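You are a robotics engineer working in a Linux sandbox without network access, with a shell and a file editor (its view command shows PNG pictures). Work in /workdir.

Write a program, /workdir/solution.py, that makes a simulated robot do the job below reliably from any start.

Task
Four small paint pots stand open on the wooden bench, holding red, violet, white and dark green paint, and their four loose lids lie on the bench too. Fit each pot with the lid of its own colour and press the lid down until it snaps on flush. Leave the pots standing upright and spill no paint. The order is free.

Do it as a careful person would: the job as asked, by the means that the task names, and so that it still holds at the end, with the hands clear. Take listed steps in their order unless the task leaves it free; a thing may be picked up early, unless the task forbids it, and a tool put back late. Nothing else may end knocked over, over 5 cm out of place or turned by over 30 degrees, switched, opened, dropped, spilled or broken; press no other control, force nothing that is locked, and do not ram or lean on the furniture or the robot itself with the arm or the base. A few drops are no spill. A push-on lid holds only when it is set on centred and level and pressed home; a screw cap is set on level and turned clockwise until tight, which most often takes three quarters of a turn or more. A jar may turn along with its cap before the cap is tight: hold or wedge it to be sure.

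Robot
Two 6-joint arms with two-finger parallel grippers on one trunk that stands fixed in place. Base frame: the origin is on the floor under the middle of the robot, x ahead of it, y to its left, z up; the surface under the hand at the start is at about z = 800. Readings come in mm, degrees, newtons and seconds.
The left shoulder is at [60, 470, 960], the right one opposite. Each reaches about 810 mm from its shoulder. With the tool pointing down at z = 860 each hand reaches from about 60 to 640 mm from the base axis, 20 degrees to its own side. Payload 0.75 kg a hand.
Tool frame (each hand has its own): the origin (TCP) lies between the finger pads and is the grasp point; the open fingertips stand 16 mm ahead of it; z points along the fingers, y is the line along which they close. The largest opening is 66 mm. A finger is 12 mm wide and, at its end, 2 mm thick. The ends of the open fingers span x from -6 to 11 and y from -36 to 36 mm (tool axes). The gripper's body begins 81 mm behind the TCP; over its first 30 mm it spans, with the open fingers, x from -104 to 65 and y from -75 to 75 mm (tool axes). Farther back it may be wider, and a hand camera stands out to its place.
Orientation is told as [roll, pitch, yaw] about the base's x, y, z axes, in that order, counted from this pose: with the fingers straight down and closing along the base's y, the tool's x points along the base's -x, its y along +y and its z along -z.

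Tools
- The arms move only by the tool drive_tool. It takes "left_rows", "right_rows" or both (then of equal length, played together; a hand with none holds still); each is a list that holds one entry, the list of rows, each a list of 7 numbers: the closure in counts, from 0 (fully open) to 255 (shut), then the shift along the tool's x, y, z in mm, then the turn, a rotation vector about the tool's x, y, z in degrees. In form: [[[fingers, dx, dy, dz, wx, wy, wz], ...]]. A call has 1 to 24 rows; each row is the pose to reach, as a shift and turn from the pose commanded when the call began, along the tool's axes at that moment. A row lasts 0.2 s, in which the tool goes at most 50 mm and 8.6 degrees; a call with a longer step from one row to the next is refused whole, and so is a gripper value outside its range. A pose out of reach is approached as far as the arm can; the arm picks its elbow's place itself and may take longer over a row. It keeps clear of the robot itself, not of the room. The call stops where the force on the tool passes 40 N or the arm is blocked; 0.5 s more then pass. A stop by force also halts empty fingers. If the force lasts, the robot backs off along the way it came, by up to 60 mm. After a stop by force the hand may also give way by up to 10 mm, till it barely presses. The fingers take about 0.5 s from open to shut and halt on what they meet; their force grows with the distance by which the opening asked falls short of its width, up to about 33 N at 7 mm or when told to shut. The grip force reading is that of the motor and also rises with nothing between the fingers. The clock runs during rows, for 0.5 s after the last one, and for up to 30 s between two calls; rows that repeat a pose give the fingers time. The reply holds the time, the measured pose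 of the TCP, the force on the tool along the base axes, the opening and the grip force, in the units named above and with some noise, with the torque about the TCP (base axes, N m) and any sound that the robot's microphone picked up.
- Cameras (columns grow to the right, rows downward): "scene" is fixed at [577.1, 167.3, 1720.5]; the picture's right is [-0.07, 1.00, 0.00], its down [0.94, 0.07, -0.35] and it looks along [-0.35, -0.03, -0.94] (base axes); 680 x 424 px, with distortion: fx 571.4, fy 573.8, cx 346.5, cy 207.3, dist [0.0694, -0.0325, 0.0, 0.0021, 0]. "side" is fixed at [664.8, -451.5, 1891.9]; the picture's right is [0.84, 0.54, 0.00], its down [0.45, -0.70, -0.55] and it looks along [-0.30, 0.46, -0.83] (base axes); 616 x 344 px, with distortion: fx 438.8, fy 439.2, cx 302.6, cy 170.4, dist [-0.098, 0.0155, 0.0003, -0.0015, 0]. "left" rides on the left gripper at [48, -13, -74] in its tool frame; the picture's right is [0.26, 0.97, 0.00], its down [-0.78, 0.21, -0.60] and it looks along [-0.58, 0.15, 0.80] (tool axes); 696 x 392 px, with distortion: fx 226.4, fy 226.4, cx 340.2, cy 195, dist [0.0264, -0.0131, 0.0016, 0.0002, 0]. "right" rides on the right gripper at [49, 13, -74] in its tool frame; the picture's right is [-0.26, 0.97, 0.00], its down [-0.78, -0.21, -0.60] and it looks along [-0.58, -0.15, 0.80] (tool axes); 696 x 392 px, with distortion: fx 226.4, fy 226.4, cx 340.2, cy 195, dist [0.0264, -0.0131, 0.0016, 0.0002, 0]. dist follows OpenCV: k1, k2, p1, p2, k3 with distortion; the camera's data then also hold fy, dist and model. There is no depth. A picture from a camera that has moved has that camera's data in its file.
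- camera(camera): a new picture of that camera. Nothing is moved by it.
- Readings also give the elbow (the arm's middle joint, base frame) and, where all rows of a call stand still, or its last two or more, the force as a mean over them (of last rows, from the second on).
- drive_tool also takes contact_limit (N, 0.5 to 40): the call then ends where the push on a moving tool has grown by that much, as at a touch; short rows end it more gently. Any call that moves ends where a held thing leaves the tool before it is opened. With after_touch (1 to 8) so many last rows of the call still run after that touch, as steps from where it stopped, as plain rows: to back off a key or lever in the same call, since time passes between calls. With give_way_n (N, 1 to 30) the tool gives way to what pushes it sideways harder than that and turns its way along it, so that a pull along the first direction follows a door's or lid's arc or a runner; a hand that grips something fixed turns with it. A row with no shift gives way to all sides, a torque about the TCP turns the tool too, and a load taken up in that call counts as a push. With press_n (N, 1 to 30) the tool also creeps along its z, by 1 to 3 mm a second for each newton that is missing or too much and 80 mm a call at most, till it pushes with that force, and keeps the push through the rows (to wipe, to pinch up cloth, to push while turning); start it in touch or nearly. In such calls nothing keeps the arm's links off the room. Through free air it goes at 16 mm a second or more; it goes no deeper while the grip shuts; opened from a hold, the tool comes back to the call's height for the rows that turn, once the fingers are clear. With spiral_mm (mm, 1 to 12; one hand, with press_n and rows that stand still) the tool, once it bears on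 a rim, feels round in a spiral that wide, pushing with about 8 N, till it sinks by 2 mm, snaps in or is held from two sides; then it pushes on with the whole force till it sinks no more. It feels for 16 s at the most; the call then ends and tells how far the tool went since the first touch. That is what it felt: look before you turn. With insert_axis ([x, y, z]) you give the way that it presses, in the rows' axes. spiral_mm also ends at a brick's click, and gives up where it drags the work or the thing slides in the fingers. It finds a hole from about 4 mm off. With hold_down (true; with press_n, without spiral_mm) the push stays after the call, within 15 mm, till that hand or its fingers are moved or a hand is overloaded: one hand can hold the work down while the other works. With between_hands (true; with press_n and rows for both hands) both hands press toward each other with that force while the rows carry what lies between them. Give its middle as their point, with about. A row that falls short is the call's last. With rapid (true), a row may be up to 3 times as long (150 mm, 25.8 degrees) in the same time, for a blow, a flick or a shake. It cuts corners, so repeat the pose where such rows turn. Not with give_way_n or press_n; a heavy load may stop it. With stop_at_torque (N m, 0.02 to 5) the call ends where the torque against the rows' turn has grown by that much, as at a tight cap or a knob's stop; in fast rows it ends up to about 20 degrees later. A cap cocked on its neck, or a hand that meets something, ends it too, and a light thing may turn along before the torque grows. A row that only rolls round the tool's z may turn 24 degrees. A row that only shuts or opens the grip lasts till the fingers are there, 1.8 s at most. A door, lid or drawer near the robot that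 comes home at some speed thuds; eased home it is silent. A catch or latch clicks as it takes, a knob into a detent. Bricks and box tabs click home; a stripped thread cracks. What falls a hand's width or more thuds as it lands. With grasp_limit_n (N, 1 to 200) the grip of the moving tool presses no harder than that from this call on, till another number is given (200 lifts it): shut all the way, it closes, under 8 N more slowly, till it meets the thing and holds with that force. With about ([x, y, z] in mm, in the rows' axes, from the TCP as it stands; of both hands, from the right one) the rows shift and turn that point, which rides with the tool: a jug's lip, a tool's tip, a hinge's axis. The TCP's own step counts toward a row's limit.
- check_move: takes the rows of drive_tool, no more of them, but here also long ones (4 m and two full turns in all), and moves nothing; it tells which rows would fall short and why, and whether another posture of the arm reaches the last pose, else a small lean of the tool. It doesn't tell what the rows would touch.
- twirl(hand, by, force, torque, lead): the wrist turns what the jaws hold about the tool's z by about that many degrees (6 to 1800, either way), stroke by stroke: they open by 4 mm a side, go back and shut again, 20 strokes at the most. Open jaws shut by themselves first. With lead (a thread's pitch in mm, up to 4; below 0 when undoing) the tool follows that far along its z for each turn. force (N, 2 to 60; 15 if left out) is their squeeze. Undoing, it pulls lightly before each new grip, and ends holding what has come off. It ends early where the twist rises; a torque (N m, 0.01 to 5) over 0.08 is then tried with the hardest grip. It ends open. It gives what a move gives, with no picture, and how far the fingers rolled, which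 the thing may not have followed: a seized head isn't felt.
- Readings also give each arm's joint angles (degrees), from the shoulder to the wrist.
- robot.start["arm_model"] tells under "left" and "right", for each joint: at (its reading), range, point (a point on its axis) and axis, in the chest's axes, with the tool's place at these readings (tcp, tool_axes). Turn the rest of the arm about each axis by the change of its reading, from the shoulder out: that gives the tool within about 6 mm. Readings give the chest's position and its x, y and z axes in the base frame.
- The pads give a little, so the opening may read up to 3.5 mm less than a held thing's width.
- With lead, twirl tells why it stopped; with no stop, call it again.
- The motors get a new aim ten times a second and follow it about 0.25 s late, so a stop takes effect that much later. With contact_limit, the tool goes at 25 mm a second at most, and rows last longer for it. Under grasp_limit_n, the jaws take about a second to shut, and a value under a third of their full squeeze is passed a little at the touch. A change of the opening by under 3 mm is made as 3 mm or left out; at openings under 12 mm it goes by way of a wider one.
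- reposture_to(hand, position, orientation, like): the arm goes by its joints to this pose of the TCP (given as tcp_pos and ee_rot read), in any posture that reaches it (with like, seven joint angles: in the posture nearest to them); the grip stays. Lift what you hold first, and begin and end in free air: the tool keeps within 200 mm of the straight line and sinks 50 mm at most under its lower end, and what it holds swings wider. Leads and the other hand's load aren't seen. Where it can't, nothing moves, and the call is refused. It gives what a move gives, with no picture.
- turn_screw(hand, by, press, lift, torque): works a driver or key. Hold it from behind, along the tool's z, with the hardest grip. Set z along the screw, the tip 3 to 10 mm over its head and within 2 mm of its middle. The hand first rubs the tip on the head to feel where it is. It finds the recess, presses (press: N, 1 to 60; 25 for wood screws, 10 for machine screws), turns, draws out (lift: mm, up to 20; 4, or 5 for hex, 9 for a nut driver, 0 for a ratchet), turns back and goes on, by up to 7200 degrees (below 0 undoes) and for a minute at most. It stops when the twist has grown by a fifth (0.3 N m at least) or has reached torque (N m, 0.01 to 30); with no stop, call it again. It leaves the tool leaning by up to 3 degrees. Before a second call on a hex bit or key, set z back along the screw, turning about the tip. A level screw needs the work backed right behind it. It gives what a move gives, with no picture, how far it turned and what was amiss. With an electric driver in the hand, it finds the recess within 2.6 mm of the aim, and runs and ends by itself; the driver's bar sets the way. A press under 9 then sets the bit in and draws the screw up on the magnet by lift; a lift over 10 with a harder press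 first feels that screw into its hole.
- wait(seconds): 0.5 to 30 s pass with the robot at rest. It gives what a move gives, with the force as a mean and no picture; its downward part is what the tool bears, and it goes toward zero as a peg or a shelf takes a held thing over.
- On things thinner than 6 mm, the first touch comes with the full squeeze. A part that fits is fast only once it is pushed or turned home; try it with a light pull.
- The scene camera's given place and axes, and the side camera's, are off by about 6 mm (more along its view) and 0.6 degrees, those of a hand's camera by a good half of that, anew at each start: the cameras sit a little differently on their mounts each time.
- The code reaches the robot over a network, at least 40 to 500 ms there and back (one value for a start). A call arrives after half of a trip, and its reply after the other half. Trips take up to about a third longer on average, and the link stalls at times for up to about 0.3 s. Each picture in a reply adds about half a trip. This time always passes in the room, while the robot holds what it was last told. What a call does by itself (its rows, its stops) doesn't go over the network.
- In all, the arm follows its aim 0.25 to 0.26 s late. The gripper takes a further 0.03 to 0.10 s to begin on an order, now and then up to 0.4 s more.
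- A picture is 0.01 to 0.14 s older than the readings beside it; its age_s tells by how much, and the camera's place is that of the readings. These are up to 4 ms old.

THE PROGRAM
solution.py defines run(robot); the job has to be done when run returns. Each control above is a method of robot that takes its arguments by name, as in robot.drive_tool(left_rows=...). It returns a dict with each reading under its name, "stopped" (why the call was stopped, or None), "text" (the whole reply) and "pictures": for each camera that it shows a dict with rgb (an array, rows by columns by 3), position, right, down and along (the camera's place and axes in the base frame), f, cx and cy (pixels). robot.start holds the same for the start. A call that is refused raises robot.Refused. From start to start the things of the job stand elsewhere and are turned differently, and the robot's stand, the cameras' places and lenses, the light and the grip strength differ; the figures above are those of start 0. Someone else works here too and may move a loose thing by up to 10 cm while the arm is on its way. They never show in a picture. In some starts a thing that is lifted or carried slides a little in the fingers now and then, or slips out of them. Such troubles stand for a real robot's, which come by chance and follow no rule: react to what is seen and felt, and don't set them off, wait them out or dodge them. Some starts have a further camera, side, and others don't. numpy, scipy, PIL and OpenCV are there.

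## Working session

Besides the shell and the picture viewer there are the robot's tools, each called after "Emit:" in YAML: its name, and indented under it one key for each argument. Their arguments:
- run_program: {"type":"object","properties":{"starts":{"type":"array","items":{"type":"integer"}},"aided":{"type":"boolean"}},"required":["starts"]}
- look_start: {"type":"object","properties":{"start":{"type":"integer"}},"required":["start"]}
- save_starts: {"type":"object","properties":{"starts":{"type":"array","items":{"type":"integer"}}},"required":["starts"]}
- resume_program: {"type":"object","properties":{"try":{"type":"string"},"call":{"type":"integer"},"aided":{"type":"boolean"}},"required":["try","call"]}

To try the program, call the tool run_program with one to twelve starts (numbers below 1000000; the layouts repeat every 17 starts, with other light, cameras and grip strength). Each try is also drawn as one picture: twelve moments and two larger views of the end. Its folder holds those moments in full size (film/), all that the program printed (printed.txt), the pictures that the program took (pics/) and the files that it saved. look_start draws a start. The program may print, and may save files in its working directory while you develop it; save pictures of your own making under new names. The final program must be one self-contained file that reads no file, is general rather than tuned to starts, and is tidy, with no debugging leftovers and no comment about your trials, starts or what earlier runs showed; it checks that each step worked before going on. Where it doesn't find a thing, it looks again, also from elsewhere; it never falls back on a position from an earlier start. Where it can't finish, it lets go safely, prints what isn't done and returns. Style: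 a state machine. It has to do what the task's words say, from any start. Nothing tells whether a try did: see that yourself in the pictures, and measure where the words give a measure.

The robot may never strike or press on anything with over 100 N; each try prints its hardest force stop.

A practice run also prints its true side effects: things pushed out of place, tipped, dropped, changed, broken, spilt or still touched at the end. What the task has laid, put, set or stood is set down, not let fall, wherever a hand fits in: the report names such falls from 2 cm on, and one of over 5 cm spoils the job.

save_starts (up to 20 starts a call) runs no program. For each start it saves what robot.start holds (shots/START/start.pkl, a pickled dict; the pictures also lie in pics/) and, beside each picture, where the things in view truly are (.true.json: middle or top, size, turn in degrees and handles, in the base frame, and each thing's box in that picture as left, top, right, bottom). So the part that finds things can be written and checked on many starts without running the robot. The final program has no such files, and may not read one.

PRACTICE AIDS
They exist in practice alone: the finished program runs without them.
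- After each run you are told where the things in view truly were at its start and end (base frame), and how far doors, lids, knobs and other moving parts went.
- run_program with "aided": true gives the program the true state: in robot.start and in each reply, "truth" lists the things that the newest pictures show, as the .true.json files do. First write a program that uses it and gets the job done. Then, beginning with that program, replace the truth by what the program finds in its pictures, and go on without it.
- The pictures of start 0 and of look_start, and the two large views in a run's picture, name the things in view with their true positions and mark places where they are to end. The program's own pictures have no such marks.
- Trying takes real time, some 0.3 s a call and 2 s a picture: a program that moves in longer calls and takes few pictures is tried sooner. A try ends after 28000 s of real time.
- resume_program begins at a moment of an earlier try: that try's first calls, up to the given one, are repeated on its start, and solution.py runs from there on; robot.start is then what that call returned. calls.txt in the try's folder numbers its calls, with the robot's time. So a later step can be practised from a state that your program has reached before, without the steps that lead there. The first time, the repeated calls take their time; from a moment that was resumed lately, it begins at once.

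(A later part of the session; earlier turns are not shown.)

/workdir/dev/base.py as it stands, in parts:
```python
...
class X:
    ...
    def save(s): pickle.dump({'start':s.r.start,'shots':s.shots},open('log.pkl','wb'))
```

View /tmp/m.png

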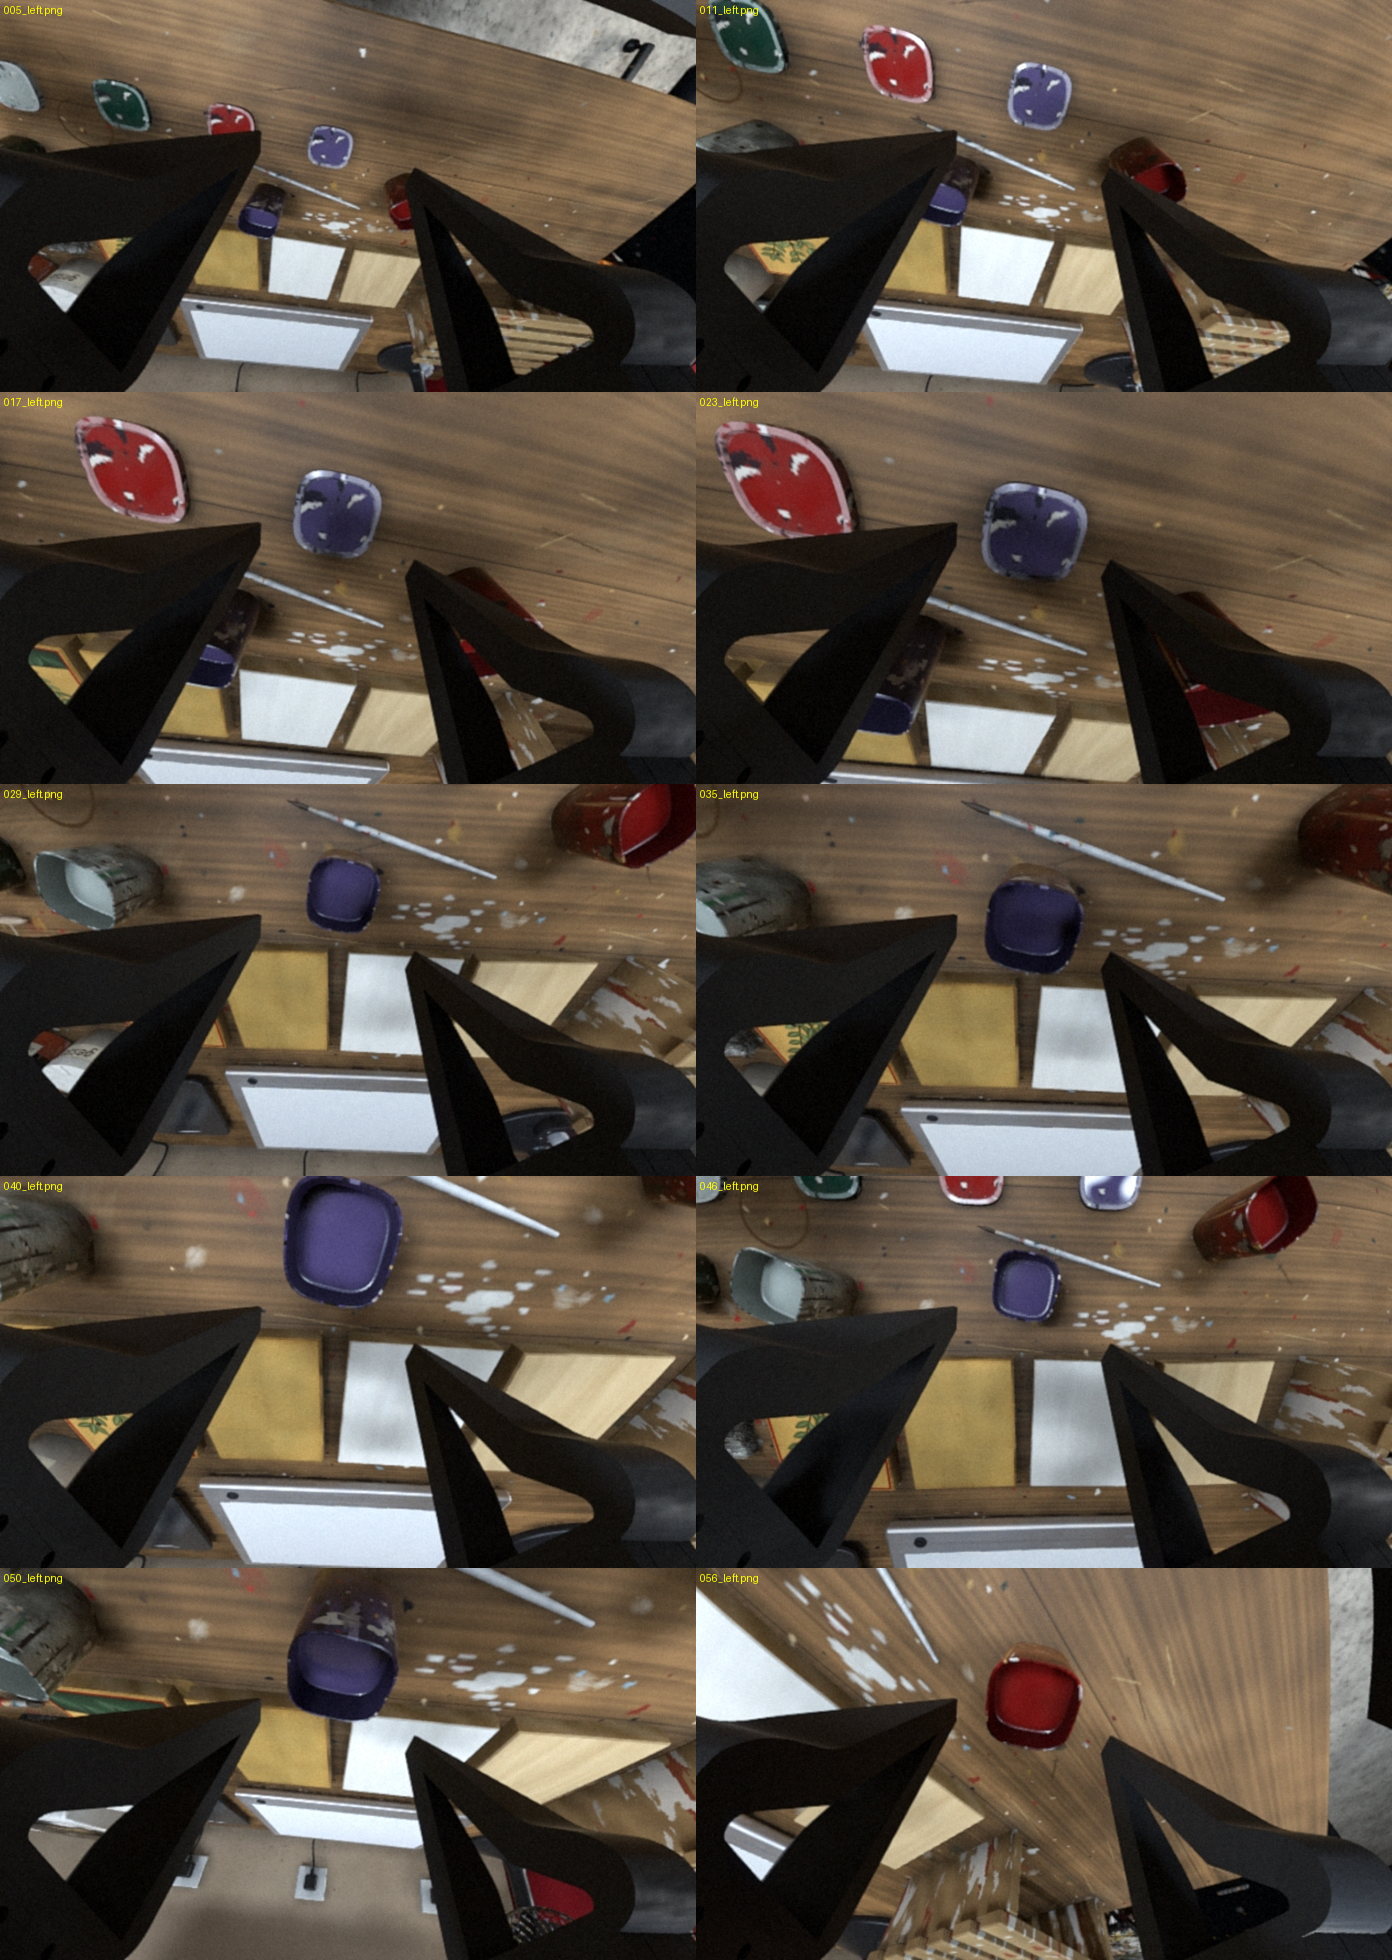

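```bash
cd /workdir; python3 -c "
import pickle
d=pickle.load(open('runs/003_start0/log.pkl','rb'))
for tag,c,r in d['shots']:
    print(tag,c,[(t['name'],t.get('box')) for t in r['truth'] if 'box' in t])
"; cat shots/0/pics/000_left.true.json; python3 - <<'E'
from PIL import Image
p='/workdir/runs/003_start0/pics/'
M=Image.new('RGB',(1600,1600))
for i,(f,b) in enumerate([('023',(260,60,420,220)),('035',(260,55,420,215)),('040',(260,0,420,160)),('056',(260,50,420,210))]):
    M.paste(Image.open(p+f+'_left.png').crop(b).resize((800,800),Image.BICUBIC),(800*(i%2),800*(i//2)))
M.save('/tmp/m.png')
E
```

```text
[300, 270, 1000] left []
[370, 270, 950] left []
[370, 270, 880] left []
[370, 270, 850] left []
[467, 197, 950] left []
[467, 197, 900] left []
[500, 197, 900] left []
[500, 197, 960] left []
[467, 197, 900] left []
[411, 381, 900] left []
 scene []
 side []
{"time_s": 0.0, "things": [{"name": "red paint pot", "centre": [411.0, 381.0, 830.0], "size": [49.0, 49.0, 60.0], "yaw": -138.0, "tilt": 0, "foot_top_z": [800.0, 860.0], "box": [418, 152, 463, 190]}, {"name": "violet paint pot", "centre": [467.0, 197.0, 830.0], "size": [49.0, 49.0, 60.0], "yaw": 81.0, "tilt": 0, "foot_top_z": [800.0, 860.0], "box": [311, 163, 342, 205]}, {"name": "white paint pot", "centre": [472.0, 10.0, 830.0], "size": [49.0, 49.0, 60.0], "yaw": 154.0, "tilt": 0, "foot_top_z": [800.0, 860.0]}, {"name": "dark green paint pot", "centre": [460.0, -117.0, 830.0], "size": [49.0, 49.0, 60.0], "yaw": -94.0, "tilt": 0, "foot_top_z": [800.0, 860.0], "box": [97, 125, 159, 145]}, {"name": "white pot lid", "centre": [370.0, -90.0, 804.0], "size": [54.0, 54.0, 7.0], "yaw": -90.0, "tilt": 0, "foot_top_z": [800.0, 807.0], "box": [122, 65, 169, 108]}, {"name": "dark green pot lid", "centre": [370.0, 30.0, 804.0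], "size": [54.0, 54.0, 7.0], "yaw": -90.0, "tilt": 0, "foot_top_z": [800.0, 807.0], "box": [212, 83, 250, 122]}, {"name": "red pot lid", "centre": [370.0, 150.0, 804.0], "size": [54.0, 54.0, 7.0], "yaw": -90.0, "tilt": 0, "foot_top_z": [800.0, 807.0], "box": [292, 100, 327, 137]}, {"name": "violet pot lid", "centre": [370.0, 270.0, 804.0], "size": [54.0, 54.0, 7.0], "yaw": -90.0, "tilt": 0, "foot_top_z": [800.0, 807.0], "box": [364, 115, 400, 150]}, {"name": "agate burnisher", "centre": [518.0, -210.0, 806.0], "size": [176.0, 12.0, 12.0], "yaw": 90.0, "tilt": 1, "foot_top_z": [799.0, 813.0]}, {"name": "fine brush", "centre": [436.0, 242.0, 803.0], "size": [186.0, 6.0, 6.0], "yaw": -105.0, "tilt": 30, "foot_top_z": [798.0, 807.0], "box": [307, 143, 399, 184]}, {"name": "varnish brush", "centre": [547.0, -223.0, 806.0], "size": [225.0, 12.0, 12.0], "yaw": 90.0, "tilt": 1, "foot_top_z": [798.0, 813.0]}, {"name": "bole brush", "centre": [575.0, -220.0, 805.0], "size": [220.0, 11.0, 11.0], "yaw": 90.0, "tilt": 1, "foot_top_z": [799.0, 812.0]}, {"name": "finished olive panel", "centre": [615.0, -15.0, 809.0], "size": [120.0, 160.0, 18.0], "yaw": -92.0, "tilt": 0, "foot_top_z": [800.0, 818.0], "box": [211, 191, 249, 252]}, {"name": "flat gesso brush", "centre": [625.0, -220.0, 808.0], "size": [220.0, 51.0, 17.0], "yaw": 90.0, "tilt": 0, "foot_top_z": [800.0, 817.0], "handles": [[625.0, -284.0, 808.0]]}, {"name": "gilded panel", "centre": [615.0, 125.0, 809.0], "size": [120.0, 160.0, 18.0], "yaw": -89.0, "tilt": 0, "foot_top_z": [800.0, 818.0], "box": [254, 193, 316, 259]}, {"name": "gesso lid", "centre": [725.0, -140.0, 858.0], "size": [89.0, 89.0, 11.0], "yaw": -90.0, "tilt": 0, "foot_top_z": [852.0, 863.0]}]}
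```

View /tmp/m.png

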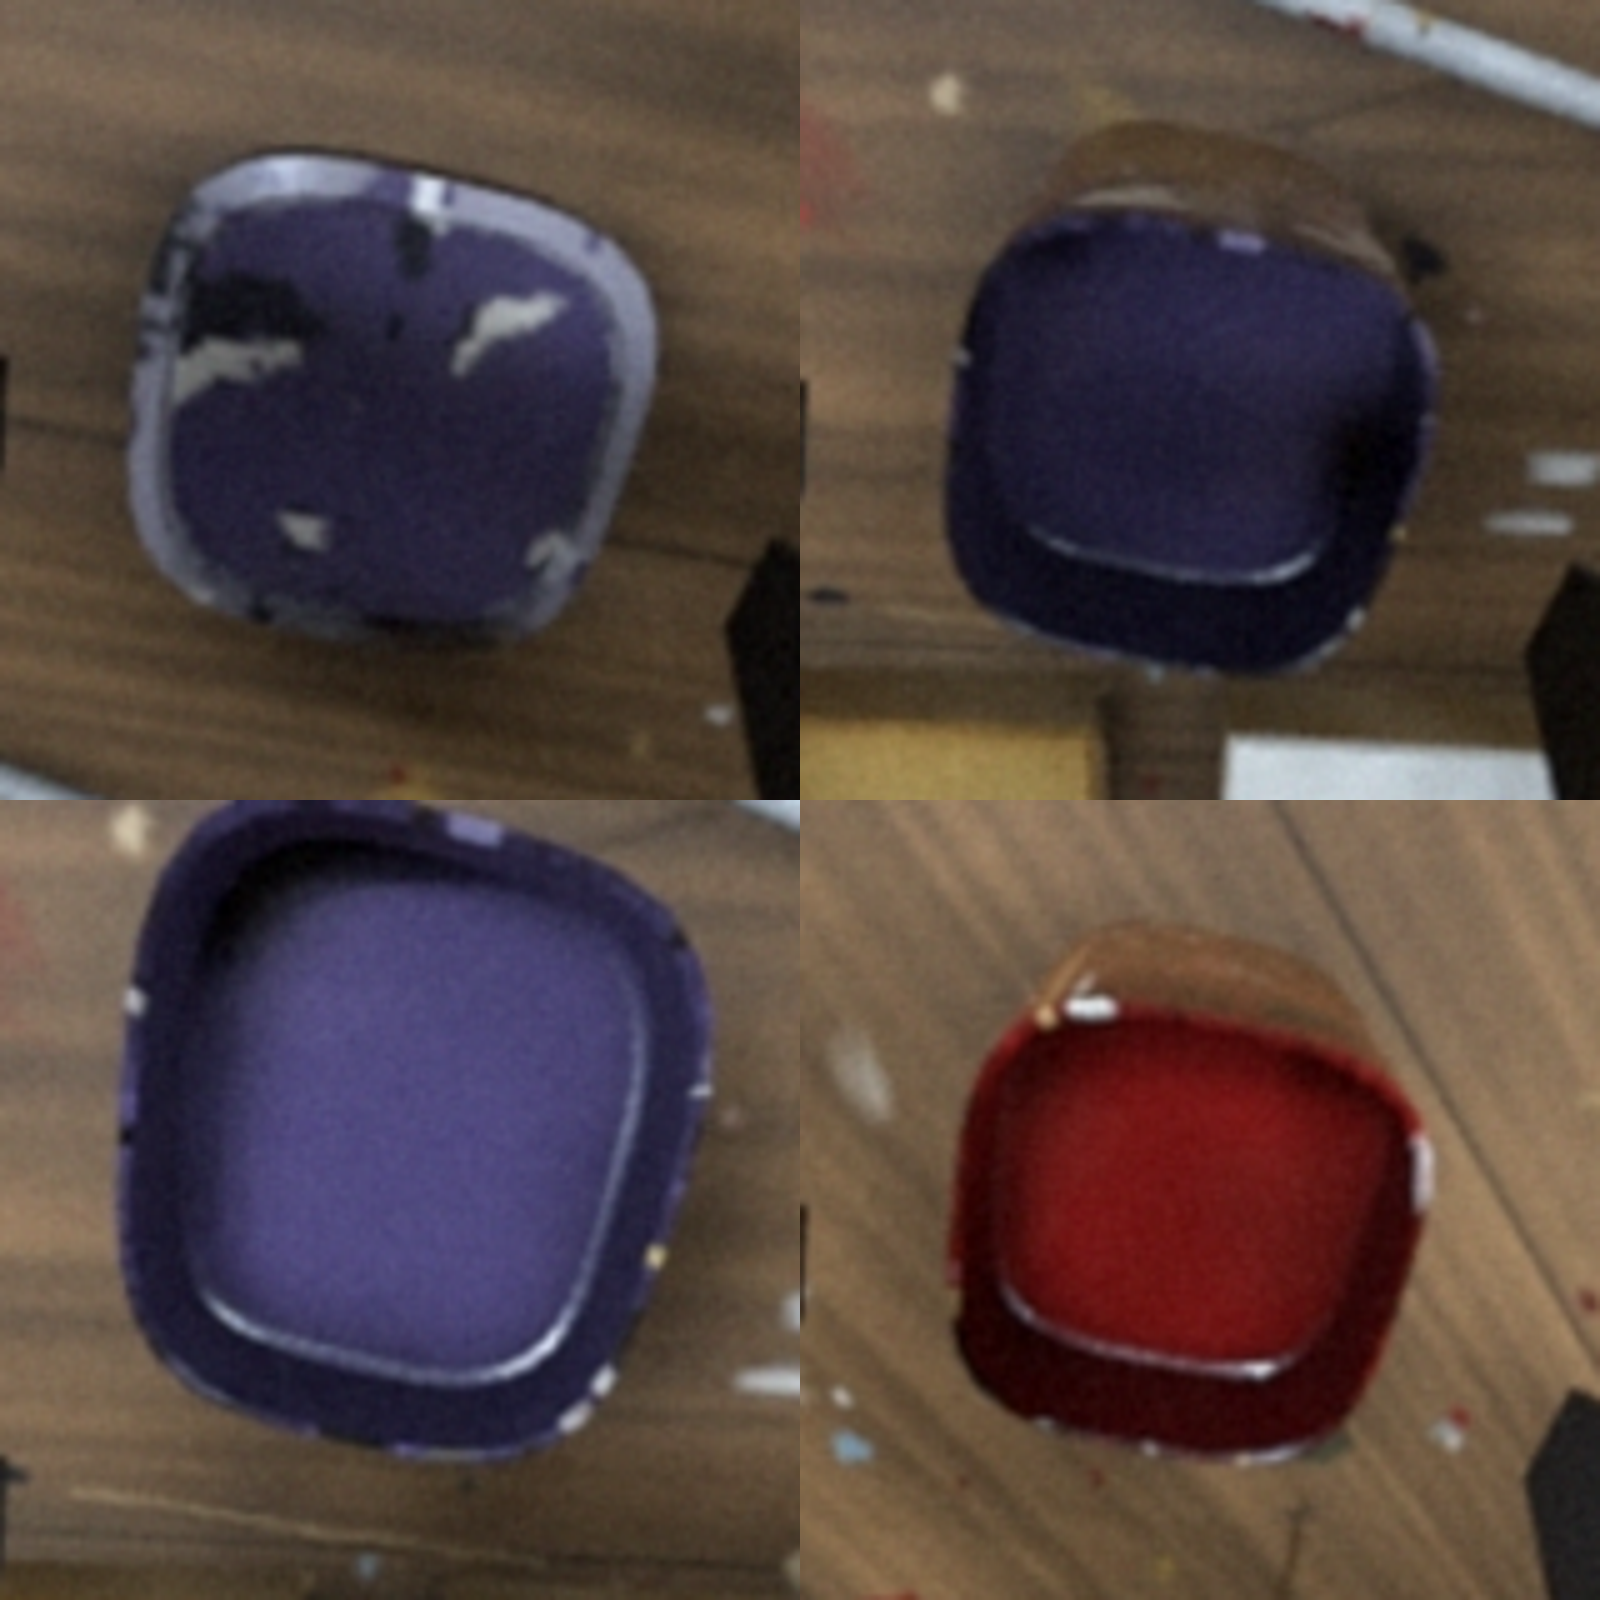

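```bash
cd /workdir; cat > dev/vis0.py <<'E'
import numpy as np, cv2, pickle, json, glob
from scipy.spatial.transform import Rotation as Rot
from scipy.optimize import least_squares
from scipy import ndimage as ndi
class Cam:
    def __init__(s,p,R=None,t=None):
        s.p=p; s.rgb=p['rgb']
        R0=np.array([p['right'],p['down'],p['along']],float).T
        u,_,v=np.linalg.svd(R0); s.R=u@v if R is None else R
        s.t=np.array(p['position'],float) if t is None else t
        s.f=np.array([p['f'],p.get('fy',p['f'])]); s.c=np.array([p['cx'],p['cy']]); s.d=np.array(p.get('dist',[0]*5),float)
    def moved(s,v): return Cam(s.p,Rot.from_rotvec(v[:3],degrees=True).as_matrix()@s.R,s.t+v[3:6])
    def proj(s,P):
        q=(P-s.t)@s.R; z=np.maximum(q[...,2],1); x=q[...,0]/z; y=q[...,1]/z
        r=np.minimum(x*x+y*y,4); k1,k2,p1,p2,k3=s.d; g=1+r*(k1+r*(k2+r*k3))
        return np.stack([x*g+2*p1*x*y+p2*(r+2*x*x),y*g+p1*(r+2*y*y)+2*p2*x*y],-1)*s.f+s.c
    def ray(s,uv):
        K=np.array([[s.f[0],0,s.c[0]],[0,s.f[1],s.c[1]],[0,0,1]])
        n=cv2.undistortPoints(np.array(uv,float).reshape(-1,1,2),K,s.d).reshape(-1,2)
        return np.c_[n,np.ones(len(n))]@s.R.T
    def onplane(s,uv,z):
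        r=s.ray(uv); return s.t+r*((z-s.t[2])/r[:,2])[:,None]
    def ortho(s,x0,x1,y0,y1,z,res):
        X,Y=np.meshgrid(np.arange(x0,x1,res),np.arange(y0,y1,res),indexing='ij')
        uv=s.proj(np.stack([X,Y,X*0+z],-1)).astype(np.float32)
        return cv2.remap(s.rgb,uv[...,0],uv[...,1],cv2.INTER_CUBIC)
def sq(a,n,N=72):
    t=(np.arange(N)+.5)*2*np.pi/N; r=a/(abs(np.cos(t))**n+abs(np.sin(t))**n)**(1/n)
    return np.c_[r*np.cos(t),r*np.sin(t)]
def place(o,x,y,yaw,z):
    c,s=np.cos(np.radians(yaw)),np.sin(np.radians(yaw))
    return np.c_[o@np.array([[c,s],[-s,c]])+[x,y],np.full(len(o),z)]
E
cat > /tmp/a.py <<'E'
import sys; sys.path.insert(0,'dev')
from vis0 import *
np.set_printoptions(precision=1,suppress=True)
for d in sorted(glob.glob('shots/*'),key=lambda d:int(d.split('/')[1])):
    s=pickle.load(open(d+'/start.pkl','rb'))
    for c in ['left','right','scene']:
        cam=Cam(s['pictures'][c]); th=[t for t in json.load(open(d+f'/pics/000_{c}.true.json'))['things'] if 'box' in t and 'pot' in t['name']]
        if len(th)<4: continue
        def res(v):
            k=cam.moved(v); r=[]
            for t in th:
                o=sq(t['size'][0]/2,4); P=np.vstack([place(o,*t['centre'][:2],t['yaw'],z) for z in t['foot_top_z']])
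                uv=k.proj(P); r+=list(np.r_[uv.min(0),uv.max(0)]-t['box'])
            return np.r_[r,v[:3]/10,v[3:]/20]
        f=least_squares(res,np.zeros(6),loss='cauchy',f_scale=3); f=least_squares(res,f.x,loss='cauchy',f_scale=1)
        k=cam.moved(f.x)
        tcp=np.array(s[c+'_tcp_pos']) if c!='scene' else np.array([420,50,800.])
        print(d,c,len(th),f.x,'tcp err',k.t+k.R@cam.R.T@(tcp-cam.t)-tcp,np.median(abs(f.fun)).round(2))
E
python3 /tmp/a.py
```

```text
shots/0 left 7 [-0.8  1.2 -3.8  0.9  4.6 -0. ] tcp err [ 0.1  0.4 -1.2] 0.3
shots/0 right 8 [-2.6  0.7  1.   8.8 -4.2 -2.7] tcp err [ 8.2 -6.6 -2.6] 0.68
shots/0 scene 8 [ -0.4  -0.7   0.  -10.2  -2.    8.9] tcp err [ 1.5 -8.8  7.9] 0.29
shots/2 left 8 [-3.5 -0.8 -0.3 -8.7  0.8 -0.8] tcp err [-7.7 -4.  -0.8] 0.6
shots/2 right 6 [-1.6  1.6  3.5 10.  -0.9 -0. ] tcp err [ 8.8 -0.  -0.9] 0.51
shots/2 scene 8 [ 0.7  0.1 -0.3  2.3 -3.1  5.8] tcp err [0.9 9.5 5.9] 0.45
shots/4 left 8 [-6.2 -0.6 -3.4  7.9 23.7 -9.2] tcp err [ 9.2 12.9 -9.4] 1.44
shots/4 right 6 [-1.7 -0.8 -0.5 -9.   6.1 -2.2] tcp err [-8.1  3.7 -1.1] 0.35
shots/4 scene 8 [-0.4  0.1  0.4  3.3  0.3  5.9] tcp err [ 0.  -6.7  4.7] 0.47
shots/5 left 8 [-0.3  0.1  0.7 -0.5 -6.7  2.7] tcp err [-0.7 -6.6  2.5] 0.52
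shots/5 right 7 [ 0.6 -1.5  3.1 -2.6  8.  -4.5] tcp err [-0.  11.4 -3.4] 0.39
shots/5 scene 8 [-0.5 -1.2  0.  -3.9  4.1 -3.4] tcp err [14.4 -3.  -7.2] 0.34
shots/6 right 7 [ 0.1 -2.8 -2.3 -3.3  3.3 -1.3] tcp err [-0.4  1.4  1.1] 0.78
shots/6 scene 8 [ 0.7  0.2  0.1  5.1 -7.1  9.5] tcp err [1.3 8.1 6.3] 0.4
shots/7 left 8 [ 0.  -0.3  2.4 -9.4 -6.1  2.1] tcp err [-9.5 -4.1  2.4] 0.56
shots/7 right 6 [-1.9 -3.4  1.2 -1.  -1.4 -7.3] tcp err [ 3.5 -2.8 -3.9] 0.43
shots/7 scene 8 [0.3 0.5 0.3 7.9 4.2 1.7] tcp err [-1.2  9.4  1.3] 0.42
shots/8 left 8 [ 0.8 -3.2 -1.  -0.4 -9.7  0.8] tcp err [ 3.8 -9.6  3.8] 0.32
shots/8 right 7 [-2.2  1.3  0.8 12.2 -2.1  3.3] tcp err [10.9 -4.3  2.9] 0.32
shots/8 scene 8 [-0.9  0.5  0.  -1.8 13.3  6.7] tcp err [-12.9  -6.1   4.6] 0.52
shots/10 left 7 [ 0.5  3.1 -0.1 11.5  3.1 -0.6] tcp err [ 7.4  3.7 -2.9] 0.77
shots/10 right 7 [ 0.9  1.8 -1.9  2.3  2.8  1.3] tcp err [-0.5  2.3 -0.3] 0.38
shots/10 scene 8 [ 0.3  0.1  0.2  4.8 -0.8  6.4] tcp err [4.3 3.6 5.7] 0.54
shots/11 left 8 [-0.3 -0.5  0.3  7.2 -2.  -5.3] tcp err [ 7.7 -2.2 -5. ] 0.58
shots/11 right 7 [ 3.7  1.9 -2.7 -7.8  3.6 14.9] tcp err [-10.8   6.2  12.6] 0.35
shots/11 scene 8 [ 0.2  0.3 -0.2 -3.5 -6.3 -4.3] tcp err [-9.5 -2.4 -3.8] 0.39
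shots/12 left 7 [-0.7  0.3 -3.3 -7.6  2.   6.9] tcp err [-7.2 -1.7  6.6] 0.36
shots/12 right 8 [-5.7 -2.4 -0.5  2.1  6.2 -4.1] tcp err [ 4.9 -1.3 -0.3] 0.85
shots/12 scene 8 [-1.  -0.2 -0.4  1.8  7.8  4.8] tcp err [  8.  -10.1  -1.5] 0.41
shots/14 left 7 [ 0.3 -0.7 -0.3  4.2  1.2 -5. ] tcp err [ 5.1  1.4 -4.3] 0.37
shots/14 right 7 [ 3.2  2.6  1.3  0.8 -4.6  2.3] tcp err [-2.3  0.6 -0.5] 0.46
shots/14 scene 8 [-0.7 -0.2 -0.5 -8.5 -3.6  5.1] tcp err [ -3.8 -17.7   4.8] 0.43
shots/16 left 8 [-0.9  3.2  1.1  0.7  4.4  6.3] tcp err [-3.7  4.   3.5] 0.48
shots/16 right 6 [-2.3  1.6 -1.9 10.3 14.7 10.1] tcp err [ 7.8 10.2  9.4] 0.51
shots/16 scene 8 [-0.2  0.9 -0.5  7.1  2.9  4.1] tcp err [-5.4 -0.6  2.2] 0.28
shots/17 left 8 [-0.3  0.7 -3.  -8.3 -2.4 14.4] tcp err [-8.6 -5.2 13.7] 0.53
shots/17 right 8 [-3.9  0.   0.1 -0.4  7.8  1.9] tcp err [-0.4  2.9  2.9] 0.71
shots/17 scene 8 [-1.6  0.9 -0.5  3.6 19.5  4.7] tcp err [-10.8  -5.5   1.9] 0.42
shots/19 left 8 [-1.5  2.2 -0.4  6.4 -5.4  4.4] tcp err [ 3.5 -7.7  2.3] 0.37
shots/19 right 8 [-0.3  1.   4.3 -1.9 -1.5  1.9] tcp err [-2.3  1.7  1.2] 0.63
shots/19 scene 8 [-0.8  0.2 -0.   0.5 12.6  2.9] tcp err [-3.3 -0.3  0.7] 0.56
```

```bash
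cd /workdir; cat > /tmp/a.py <<'E'
import sys; sys.path.insert(0,'dev')
from vis0 import *
np.set_printoptions(precision=2,suppress=True)
d=pickle.load(open('runs/003_start0/log.pkl','rb'))
T={t['name']:t for t in d['start']['truth']}
def edges(cam,P,w):
    uv=cam.proj(P); tg=np.roll(uv,-1,0)-np.roll(uv,1,0); n=np.c_[tg[:,1],-tg[:,0]]; n/=np.linalg.norm(n,axis=1)[:,None]
    if np.mean(np.sum(n*(uv-uv.mean(0)),1))<0: n=-n
    s=np.arange(-w,w+.01,.25); Q=(uv[:,None]+n[:,None]*s[None,:,None]).astype(np.float32)
    im=cv2.GaussianBlur(cam.rgb.astype(np.float32),(0,0),.7)
    pr=cv2.remap(im,Q[...,0],Q[...,1],cv2.INTER_CUBIC)
    pr=np.log(pr+12)
    g=np.gradient(pr,axis=1); g=np.linalg.norm(g-0.6*g.mean(2,keepdims=True),axis=2)
    k=g.argmax(1); ok=(k>0)&(k<len(s)-1)&(uv[:,1]>4)
    return uv+n*s[k][:,None],n,ok
v=np.array([-.8,1.2,-3.8,.9,4.6,0])
out=[]
for i,names in [(1,['violet pot lid','red pot lid','dark green pot lid']),(2,['violet pot lid','red pot lid']),(3,['violet pot lid']),(4,['violet paint pot','white paint pot']),(5,['violet paint pot']),(6,['violet paint pot']),(7,['violet paint pot','white paint pot','red paint pot']),(9,['red paint pot'])]:
    cam=Cam(d['shots'][i][2]['pictures']['left'])
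    x=np.r_[-.8,1.2,-3.8,.9,4.6,0,4]
    def pts(x,nm):
        t=T[nm]; return place(sq(t['size'][0]/2,x[6],120),*t['centre'][:2],t['yaw'],t['foot_top_z'][1])
    for w in (12,8,5,3,2,2):
        E=[edges(cam.moved(x),pts(x,nm),w) for nm in names]
        def res(x):
            k=cam.moved(x); return np.concatenate([np.sum((k.proj(pts(x,nm))-e)*n,1)[ok] for nm,(e,n,ok) in zip(names,E)]+[x[:3]/(3 if w>4 else 10),x[3:6]/20,[(x[6]-4)*(10 if w>4 else 0)]])
        f=least_squares(res,x,loss='cauchy',f_scale=w/4); x=f.x
    print(i,names,x,np.median(abs(f.fun)))
    k=cam.moved(x); t=T[names[0]]; c=t['centre']
    o=k.ortho(c[0]-40,c[0]+40,c[1]-40,c[1]+40,t['foot_top_z'][1],.16)
    P=pts(x,names[0])
    for p in P: cv2.circle(o,(int((p[1]-c[1]+40)/.16+.5),int((p[0]-c[0]+40)/.16+.5)),1,(0,255,0),-1)
    out.append(o)
M=np.vstack([np.hstack(out[:4]),np.hstack(out[4:])]); cv2.imwrite('/tmp/m.png',M[...,::-1])
E
python3 /tmp/a.py
```

```text
1 ['violet pot lid', 'red pot lid', 'dark green pot lid'] [ -0.48  -6.79  -2.91 -30.28   3.7   -7.57   2.33] 0.5761469102237169
2 ['violet pot lid', 'red pot lid'] [-3.95 -1.45 -4.75 -4.16 15.57 -3.7   3.2 ] 0.510212426561232
3 ['violet pot lid'] [ 0.33  0.5  -1.91  0.66  2.89 -1.17  3.24] 0.258757844830958
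4 ['violet paint pot', 'white paint pot'] [ 0.29 -0.21 -3.33 -1.49  3.02  3.01  3.06] 0.4430385015150844
5 ['violet paint pot'] [-1.09  3.84 -1.31  6.86  5.59  6.95  3.27] 0.3553194685206572
6 ['violet paint pot'] [ -0.58  -7.34  -2.85 -13.94   5.93  -3.82   3.04] 0.3787089685307078
7 ['violet paint pot', 'white paint pot', 'red paint pot'] [ -0.32  -6.58  -3.84 -22.67   1.99   2.6    3.15] 0.595592019415341
9 ['red paint pot'] [  1.84  -1.97  -6.11 -10.17  -0.67  -0.19   3.17] 0.5086059861582368/tmp/a.py:12: RuntimeWarning: invalid value encountered in log
  pr=np.log(pr+12)
```

View /tmp/m.png

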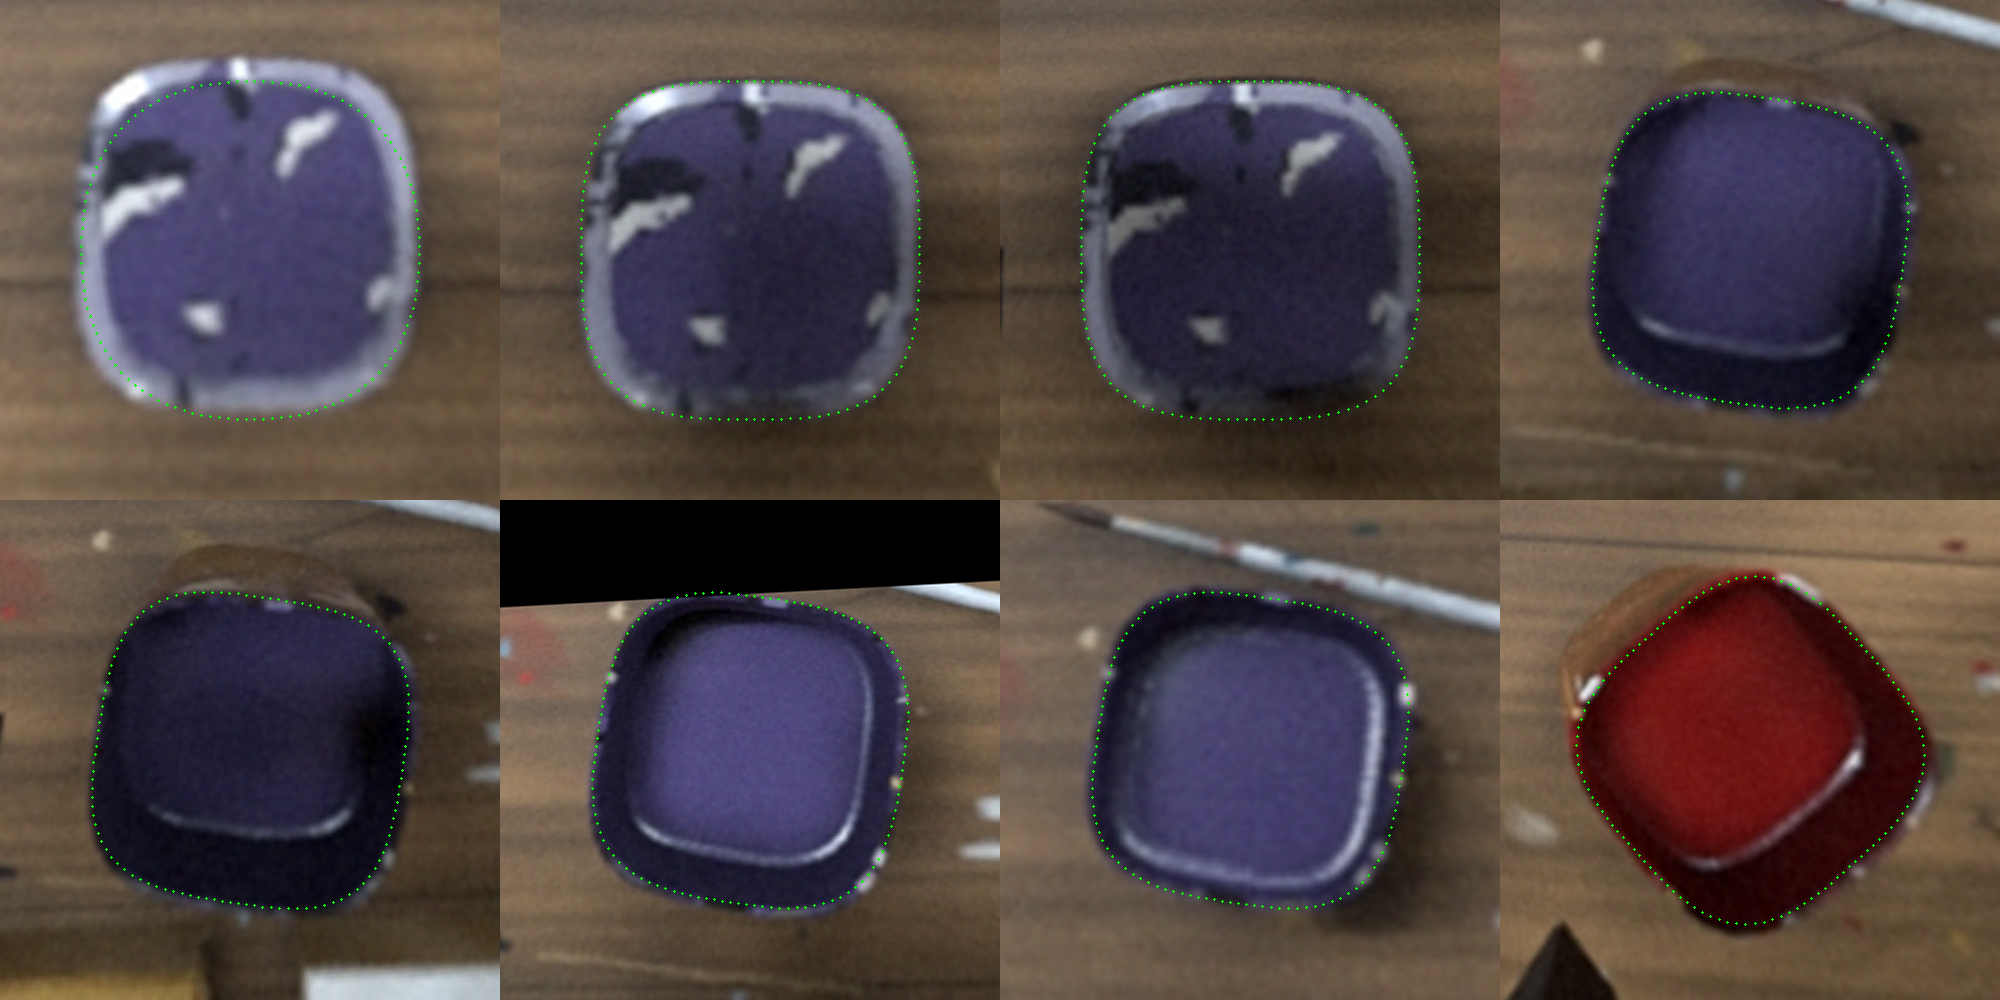

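```bash
cd /workdir; cat > dev/base.py <<'E'
import numpy as np, pickle, time, cv2
from scipy.spatial.transform import Rotation as Rot
np.set_printoptions(precision=1,suppress=True,linewidth=200)
R0=np.diag([-1.,1.,-1.])
def rpy2R(r): return Rot.from_euler('xyz',r,degrees=True).as_matrix()@R0
def R2rpy(R): return Rot.from_matrix(R@R0).as_euler('xyz',degrees=True)
def rv(R): return Rot.from_matrix(R).as_rotvec(degrees=True)
def RV(v): return Rot.from_rotvec(v,degrees=True).as_matrix()
class X:
    def __init__(s,robot):
        s.r=robot; s.last=robot.start; s.log=[]; s.grip={'left':0,'right':0}; s.shots=[]
        s.cmd={h:s.pose(h) for h in s.grip}
    def pose(s,h): return np.array(s.last[h+'_tcp_pos']),rpy2R(s.last[h+'_ee_rot'])
    def show(s,h,tag=''):
        l=s.last; p,R=s.pose(h); c,C=s.cmd[h]
        extra=[t for t in l['text'].split('\n') if not t.startswith(('t:','left_','right_','chest','left joints','right joints'))]
        print(tag,'t',l['t'],p,l[h+'_ee_rot'],'err',p-c,rv(R@C.T),'F',l[h+'_contact_force'],'M',l[h+'_moment'],'w',l[h+'_gripper_width'],l[h+'_gripper_force'],l['stopped'] or '',extra or '')
    def drive(s,h,rows,**k):
        s.last=s.r.drive_tool(**{h+'_rows':[[[float(v) for v in r] for r in rows]]},**k)
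        c,C=s.cmd[h]; r=np.array(rows[-1],float)
        s.cmd[h]=(c+C@r[1:4],C@RV(r[4:7]))
        if s.last['stopped'] or 'press_n' in k: s.cmd[h]=s.pose(h)
        return s.last
    def path(s,h,poses,**k):
        c,C=s.cmd[h]
        return s.drive(h,[[s.grip[h],*(C.T@(np.array(p)-c)),*rv(C.T@R)] for p,R in poses],**k)
    def to(s,h,P,Rt=None,step=25,astep=6,hold=0,**k):
        c,C=s.cmd[h]; Rt=C if Rt is None else Rt
        d=np.array(P,float)-c; w=rv(Rt@C.T)
        n=int(max(1,np.ceil(np.linalg.norm(d)/step),np.ceil(np.linalg.norm(w)/astep)))
        n=min(n,24-hold)
        ps=[(c+d*i/n,RV(w*i/n)@C) for i in range(1,n+1)]
        return s.path(h,ps+[ps[-1]]*hold,**k)
    def by(s,h,d,w=(0,0,0),**k):
        c,C=s.cmd[h]; return s.to(h,c+d,RV(w)@C,**k)
    def wait(s,t): s.last=s.r.wait(seconds=t)
    def shot(s,c,tag=''):
        r=s.r.camera(camera=c); r['read']={k:v for k,v in s.last.items() if k not in ('pictures','truth','arm_model')}
        s.shots.append((tag,c,r)); return r
    def truth(s,name,r=None):
        for t in (r or s.last).get('truth',[]):
            if t['name']==name: return t
    def tr(s,*names,r=None):
        for n in names:
            t=s.truth(n,r)
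            print('      ',n,t and (t['centre'],t['yaw'],t['tilt'],t['foot_top_z']))
    def save(s): pickle.dump({'start':s.r.start,'shots':s.shots},open('log.pkl','wb'))
E
cat > dev/e2.py <<'E'
def run(robot):
    x=X(robot); h='left'
    try:
        x.to(h,[467,197,950],rpy2R([0,0,0])); x.show(h,'move')
        for i in range(5): x.wait(.5); x.show(h,' wait')
        x.wait(3); x.show(h,' wait3')
        x.by(h,[0,0,-50]); x.show(h,'down')
        for i in range(5): x.wait(.5); x.show(h,' wait')
        x.wait(3); x.show(h,' wait3')
        for d in ([1,0,0],[-1,0,0],[0,1,0],[0,-1,0],[0,0,1],[0,0,-1]):
            for i in range(7):
                x.by(h,d,hold=3); x.show(h,str(d))
        for a in (4,8):
          for d in ([3,0,0],[0,3,0],[-3,-3,0]):
            c,C=x.cmd[h]; c=c+d
            ps=[(c+a*(1-i/12)*np.array([1,1,1])*(-1)**i*np.array([1,(-1)**(i//2),1]),C) for i in range(13)]
            x.path(h,ps+ps[-1:]*2); x.show(h,'dither %s %s'%(a,d))
            x.wait(1); x.show(h,' wait')
    finally: x.save()
E
cat dev/base.py dev/e2.py > solution.py
```

```text
(no output)
```

Emit:
run_program:
  starts: [0]

```text
start 0: the program ran to its end; ended at 119 s after 68 calls; force stops 0; side effects: none; picture: runs/004_start0/film.png
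truly, at the start (base frame, mm): red paint pot middle [411.0, 381.0, 830.0], turned -138.0 degrees; violet paint pot middle [467.0, 197.0, 830.0], turned 81.0 degrees; white paint pot middle [472.0, 10.0, 830.0], turned 154.0 degrees; dark green paint pot middle [460.0, -117.0, 830.0], turned -94.0 degrees; white pot lid middle [370.0, -90.0, 804.0], turned -90.0 degrees; dark green pot lid middle [370.0, 30.0, 804.0], turned -90.0 degrees; red pot lid middle [370.0, 150.0, 804.0], turned -90.0 degrees; violet pot lid middle [370.0, 270.0, 804.0], turned -90.0 degrees; agate burnisher middle [518.0, -210.0, 806.0], turned 90.0 degrees; fine brush middle [436.0, 242.0, 803.0], turned -105.0 degrees; varnish brush middle [547.0, -223.0, 806.0], turned 90.0 degrees; bole brush middle [575.0, -220.0, 805.0], turned 90.0 degrees; finished olive panel middle [615.0, -15.0, 809.0], turned -92.0 degrees; flat gesso brush middle [625.0, -220.0, 808.0], turned 90.0 degrees; gilded panel middle [615.0, 125.0, 809.0], turned -89.0 degrees; gesso lid middle [725.0, -140.0, 858.0], turned -90.0 degrees
truly, at the end (base frame, mm): red paint pot middle [411.0, 381.0, 830.0], turned -138.0 degrees; violet paint pot middle [467.0, 197.0, 830.0], turned 81.0 degrees; white paint pot middle [472.0, 10.0, 830.0], turned 154.0 degrees; dark green paint pot middle [460.0, -117.0, 830.0], turned -94.0 degrees; fine brush middle [436.0, 242.0, 803.0], turned -105.0 degrees; red pot lid middle [370.0, 150.0, 804.0], turned -90.0 degrees; violet pot lid middle [370.0, 270.0, 804.0], turned -90.0 degrees; gessoed panel middle [615.0, 265.0, 809.0], turned -91.0 degrees; gilded panel middle [615.0, 125.0, 809.0], turned -89.0 degrees; dark green pot lid middle [370.0, 30.0, 804.0], turned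 -90.0 degrees; white pot lid middle [370.0, -90.0, 804.0], turned -90.0 degrees; bare lime panel middle [615.0, 405.0, 809.0], turned -88.0 degrees; finished olive panel middle [615.0, -15.0, 809.0], turned -92.0 degrees; agate burnisher middle [518.0, -210.0, 806.0], turned 90.0 degrees; varnish brush middle [547.0, -223.0, 806.0], turned 90.0 degrees; light box power button middle [775.0, 65.0, 822.0], slid to -0.0 (shut 0.0, open 2.0)
truly, parts that move: light box power button slides from 0 (shut) to 2 (open) mm: -0 at the start, -0 to -0 on the way, -0 at the end
] [0.2, 0.8, -0.1] err [-0.7  0.2 -3.6] [ 0.2  0.8 -0.1] F [4.0, -2.3, -0.3] M [0.17, 0.24, -0.04] w 65.9 0.0  
[0, 0, -1] t 82.4 [466.5 197.1 900.6] [0.2, 0.7, -0.1] err [-0.5  0.1 -2.4] [ 0.2  0.7 -0.1] F [4.9, -2.5, 0.6] M [0.25, 0.42, 0.0] w 65.9 0.2  
[0, 0, -1] t 83.9 [466.7 196.9 899.6] [0.1, 0.6, -0.1] err [-0.3 -0.1 -2.4] [ 0.1  0.6 -0.1] F [8.7, -6.3, 3.2] M [0.25, 0.37, -0.04] w 65.9 0.0  
[0, 0, -1] t 85.4 [466.7 196.9 899.4] [0.0, 0.5, -0.1] err [-0.3 -0.1 -1.6] [ 0.   0.5 -0.1] F [6.4, -3.8, 2.4] M [0.25, 0.35, -0.02] w 65.9 0.1  
[0, 0, -1] t 86.9 [467.  196.7 899.1] [0.0, 0.4, -0.1] err [ 0.  -0.3 -0.9] [ 0.   0.4 -0.1] F [6.6, -4.3, 2.4] M [0.25, 0.37, 0.0] w 65.9 0.0  
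dither 4 [3, 0, 0] t 90.6 [469.2 196.4 899.8] [-0.2, 0.2, 0.0] err [-0.8 -0.6 -0.2] [-0.2  0.2  0. ] F [-5.8, 4.2, -1.2] M [-0.12, -0.25, -0.02] w 65.9 0.0  
 wait t 92.3 [469.2 196.3 899.8] [-0.2, 0.2, 0.0] err [-0.8 -0.7 -0.2] [-0.2  0.2  0. ] F [-4.4, 2.9, 0.0] M [-0.15, -0.17, 0.03] w 65.9 0.1  
dither 4 [0, 3, 0] t 96.0 [468.7 199.6 897.2] [0.0, 0.5, 0.0] err [-1.3 -0.4 -2.8] [ 0.   0.5 -0. ] F [-1.3, -0.8, -1.1] M [-0.08, -0.17, 0.04] w 65.9 0.1  
 wait t 97.7 [468.7 199.7 897.2] [0.0, 0.5, 0.0] err [-1.3 -0.3 -2.8] [ 0.   0.5 -0. ] F [-1.8, -0.4, -0.4] M [-0.09, -0.14, 0.01] w 65.9 0.0  
dither 4 [-3, -3, 0] t 101.4 [466.4 196.7 897.2] [0.1, 0.6, 0.0] err [-0.6 -0.3 -2.8] [ 0.1  0.6 -0. ] F [3.8, -1.8, -0.6] M [0.04, 0.03, -0.03] w 65.9 0.0  
 wait t 103.1 [466.3 196.7 897.1] [0.1, 0.6, 0.0] err [-0.7 -0.3 -2.9] [ 0.1  0.6 -0. ] F [3.3, -1.9, 0.0] M [0.03, 0.0, -0.01] w 65.9 0.1  
dither 8 [3, 0, 0] t 106.8 [469.6 196.9 898.8] [0.0, 0.4, 0.0] err [-0.4 -0.1 -1.2] [ 0.   0.4 -0. ] F [-4.0, 2.9, 0.6] M [0.04, 0.03, -0.05] w 65.9 0.0  
 wait t 108.6 [469.7 196.8 898.9] [0.0, 0.4, 0.0] err [-0.3 -0.2 -1.1] [ 0.   0.4 -0. ] F [-3.1, 2.7, 0.7] M [0.06, -0.01, -0.01] w 65.9 0.1  
dither 8 [0, 3, 0] t 112.3 [469.1 200.9 894.4] [0.2, 0.7, 0.0] err [-0.9  0.9 -5.6] [ 0.2  0.7 -0. ] F [0.3, -0.5, -2.0] M [-0.13, -0.17, 0.05] w 65.9 0.1  
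 wait t 114.0 [469.1 200.9 894.5] [0.2, 0.7, 0.0] err [-0.9  0.9 -5.5] [ 0.2  0.7 -0. ] F [-4.5, 2.7, -3.0] M [-0.14, -0.22, -0.01] w 65.9 0.0  
dither 8 [-3, -3, 0] t 117.7 [466.3 197.6 894.2] [0.2, 0.8, 0.0] err [-0.7  0.6 -5.8] [ 0.2  0.8 -0. ] F [-0.7, 0.3, -1.9] M [-0.02, 0.0, -0.03] w 65.9 0.1  
 wait t 119.3 [466.4 197.5 894.4] [0.2, 0.8, 0.0] err [-0.6  0.5 -5.6] [ 0.2  0.8 -0. ] F [0.3, -0.4, -1.5] M [-0.01, -0.03, -0.04] w 65.9 0.0
```

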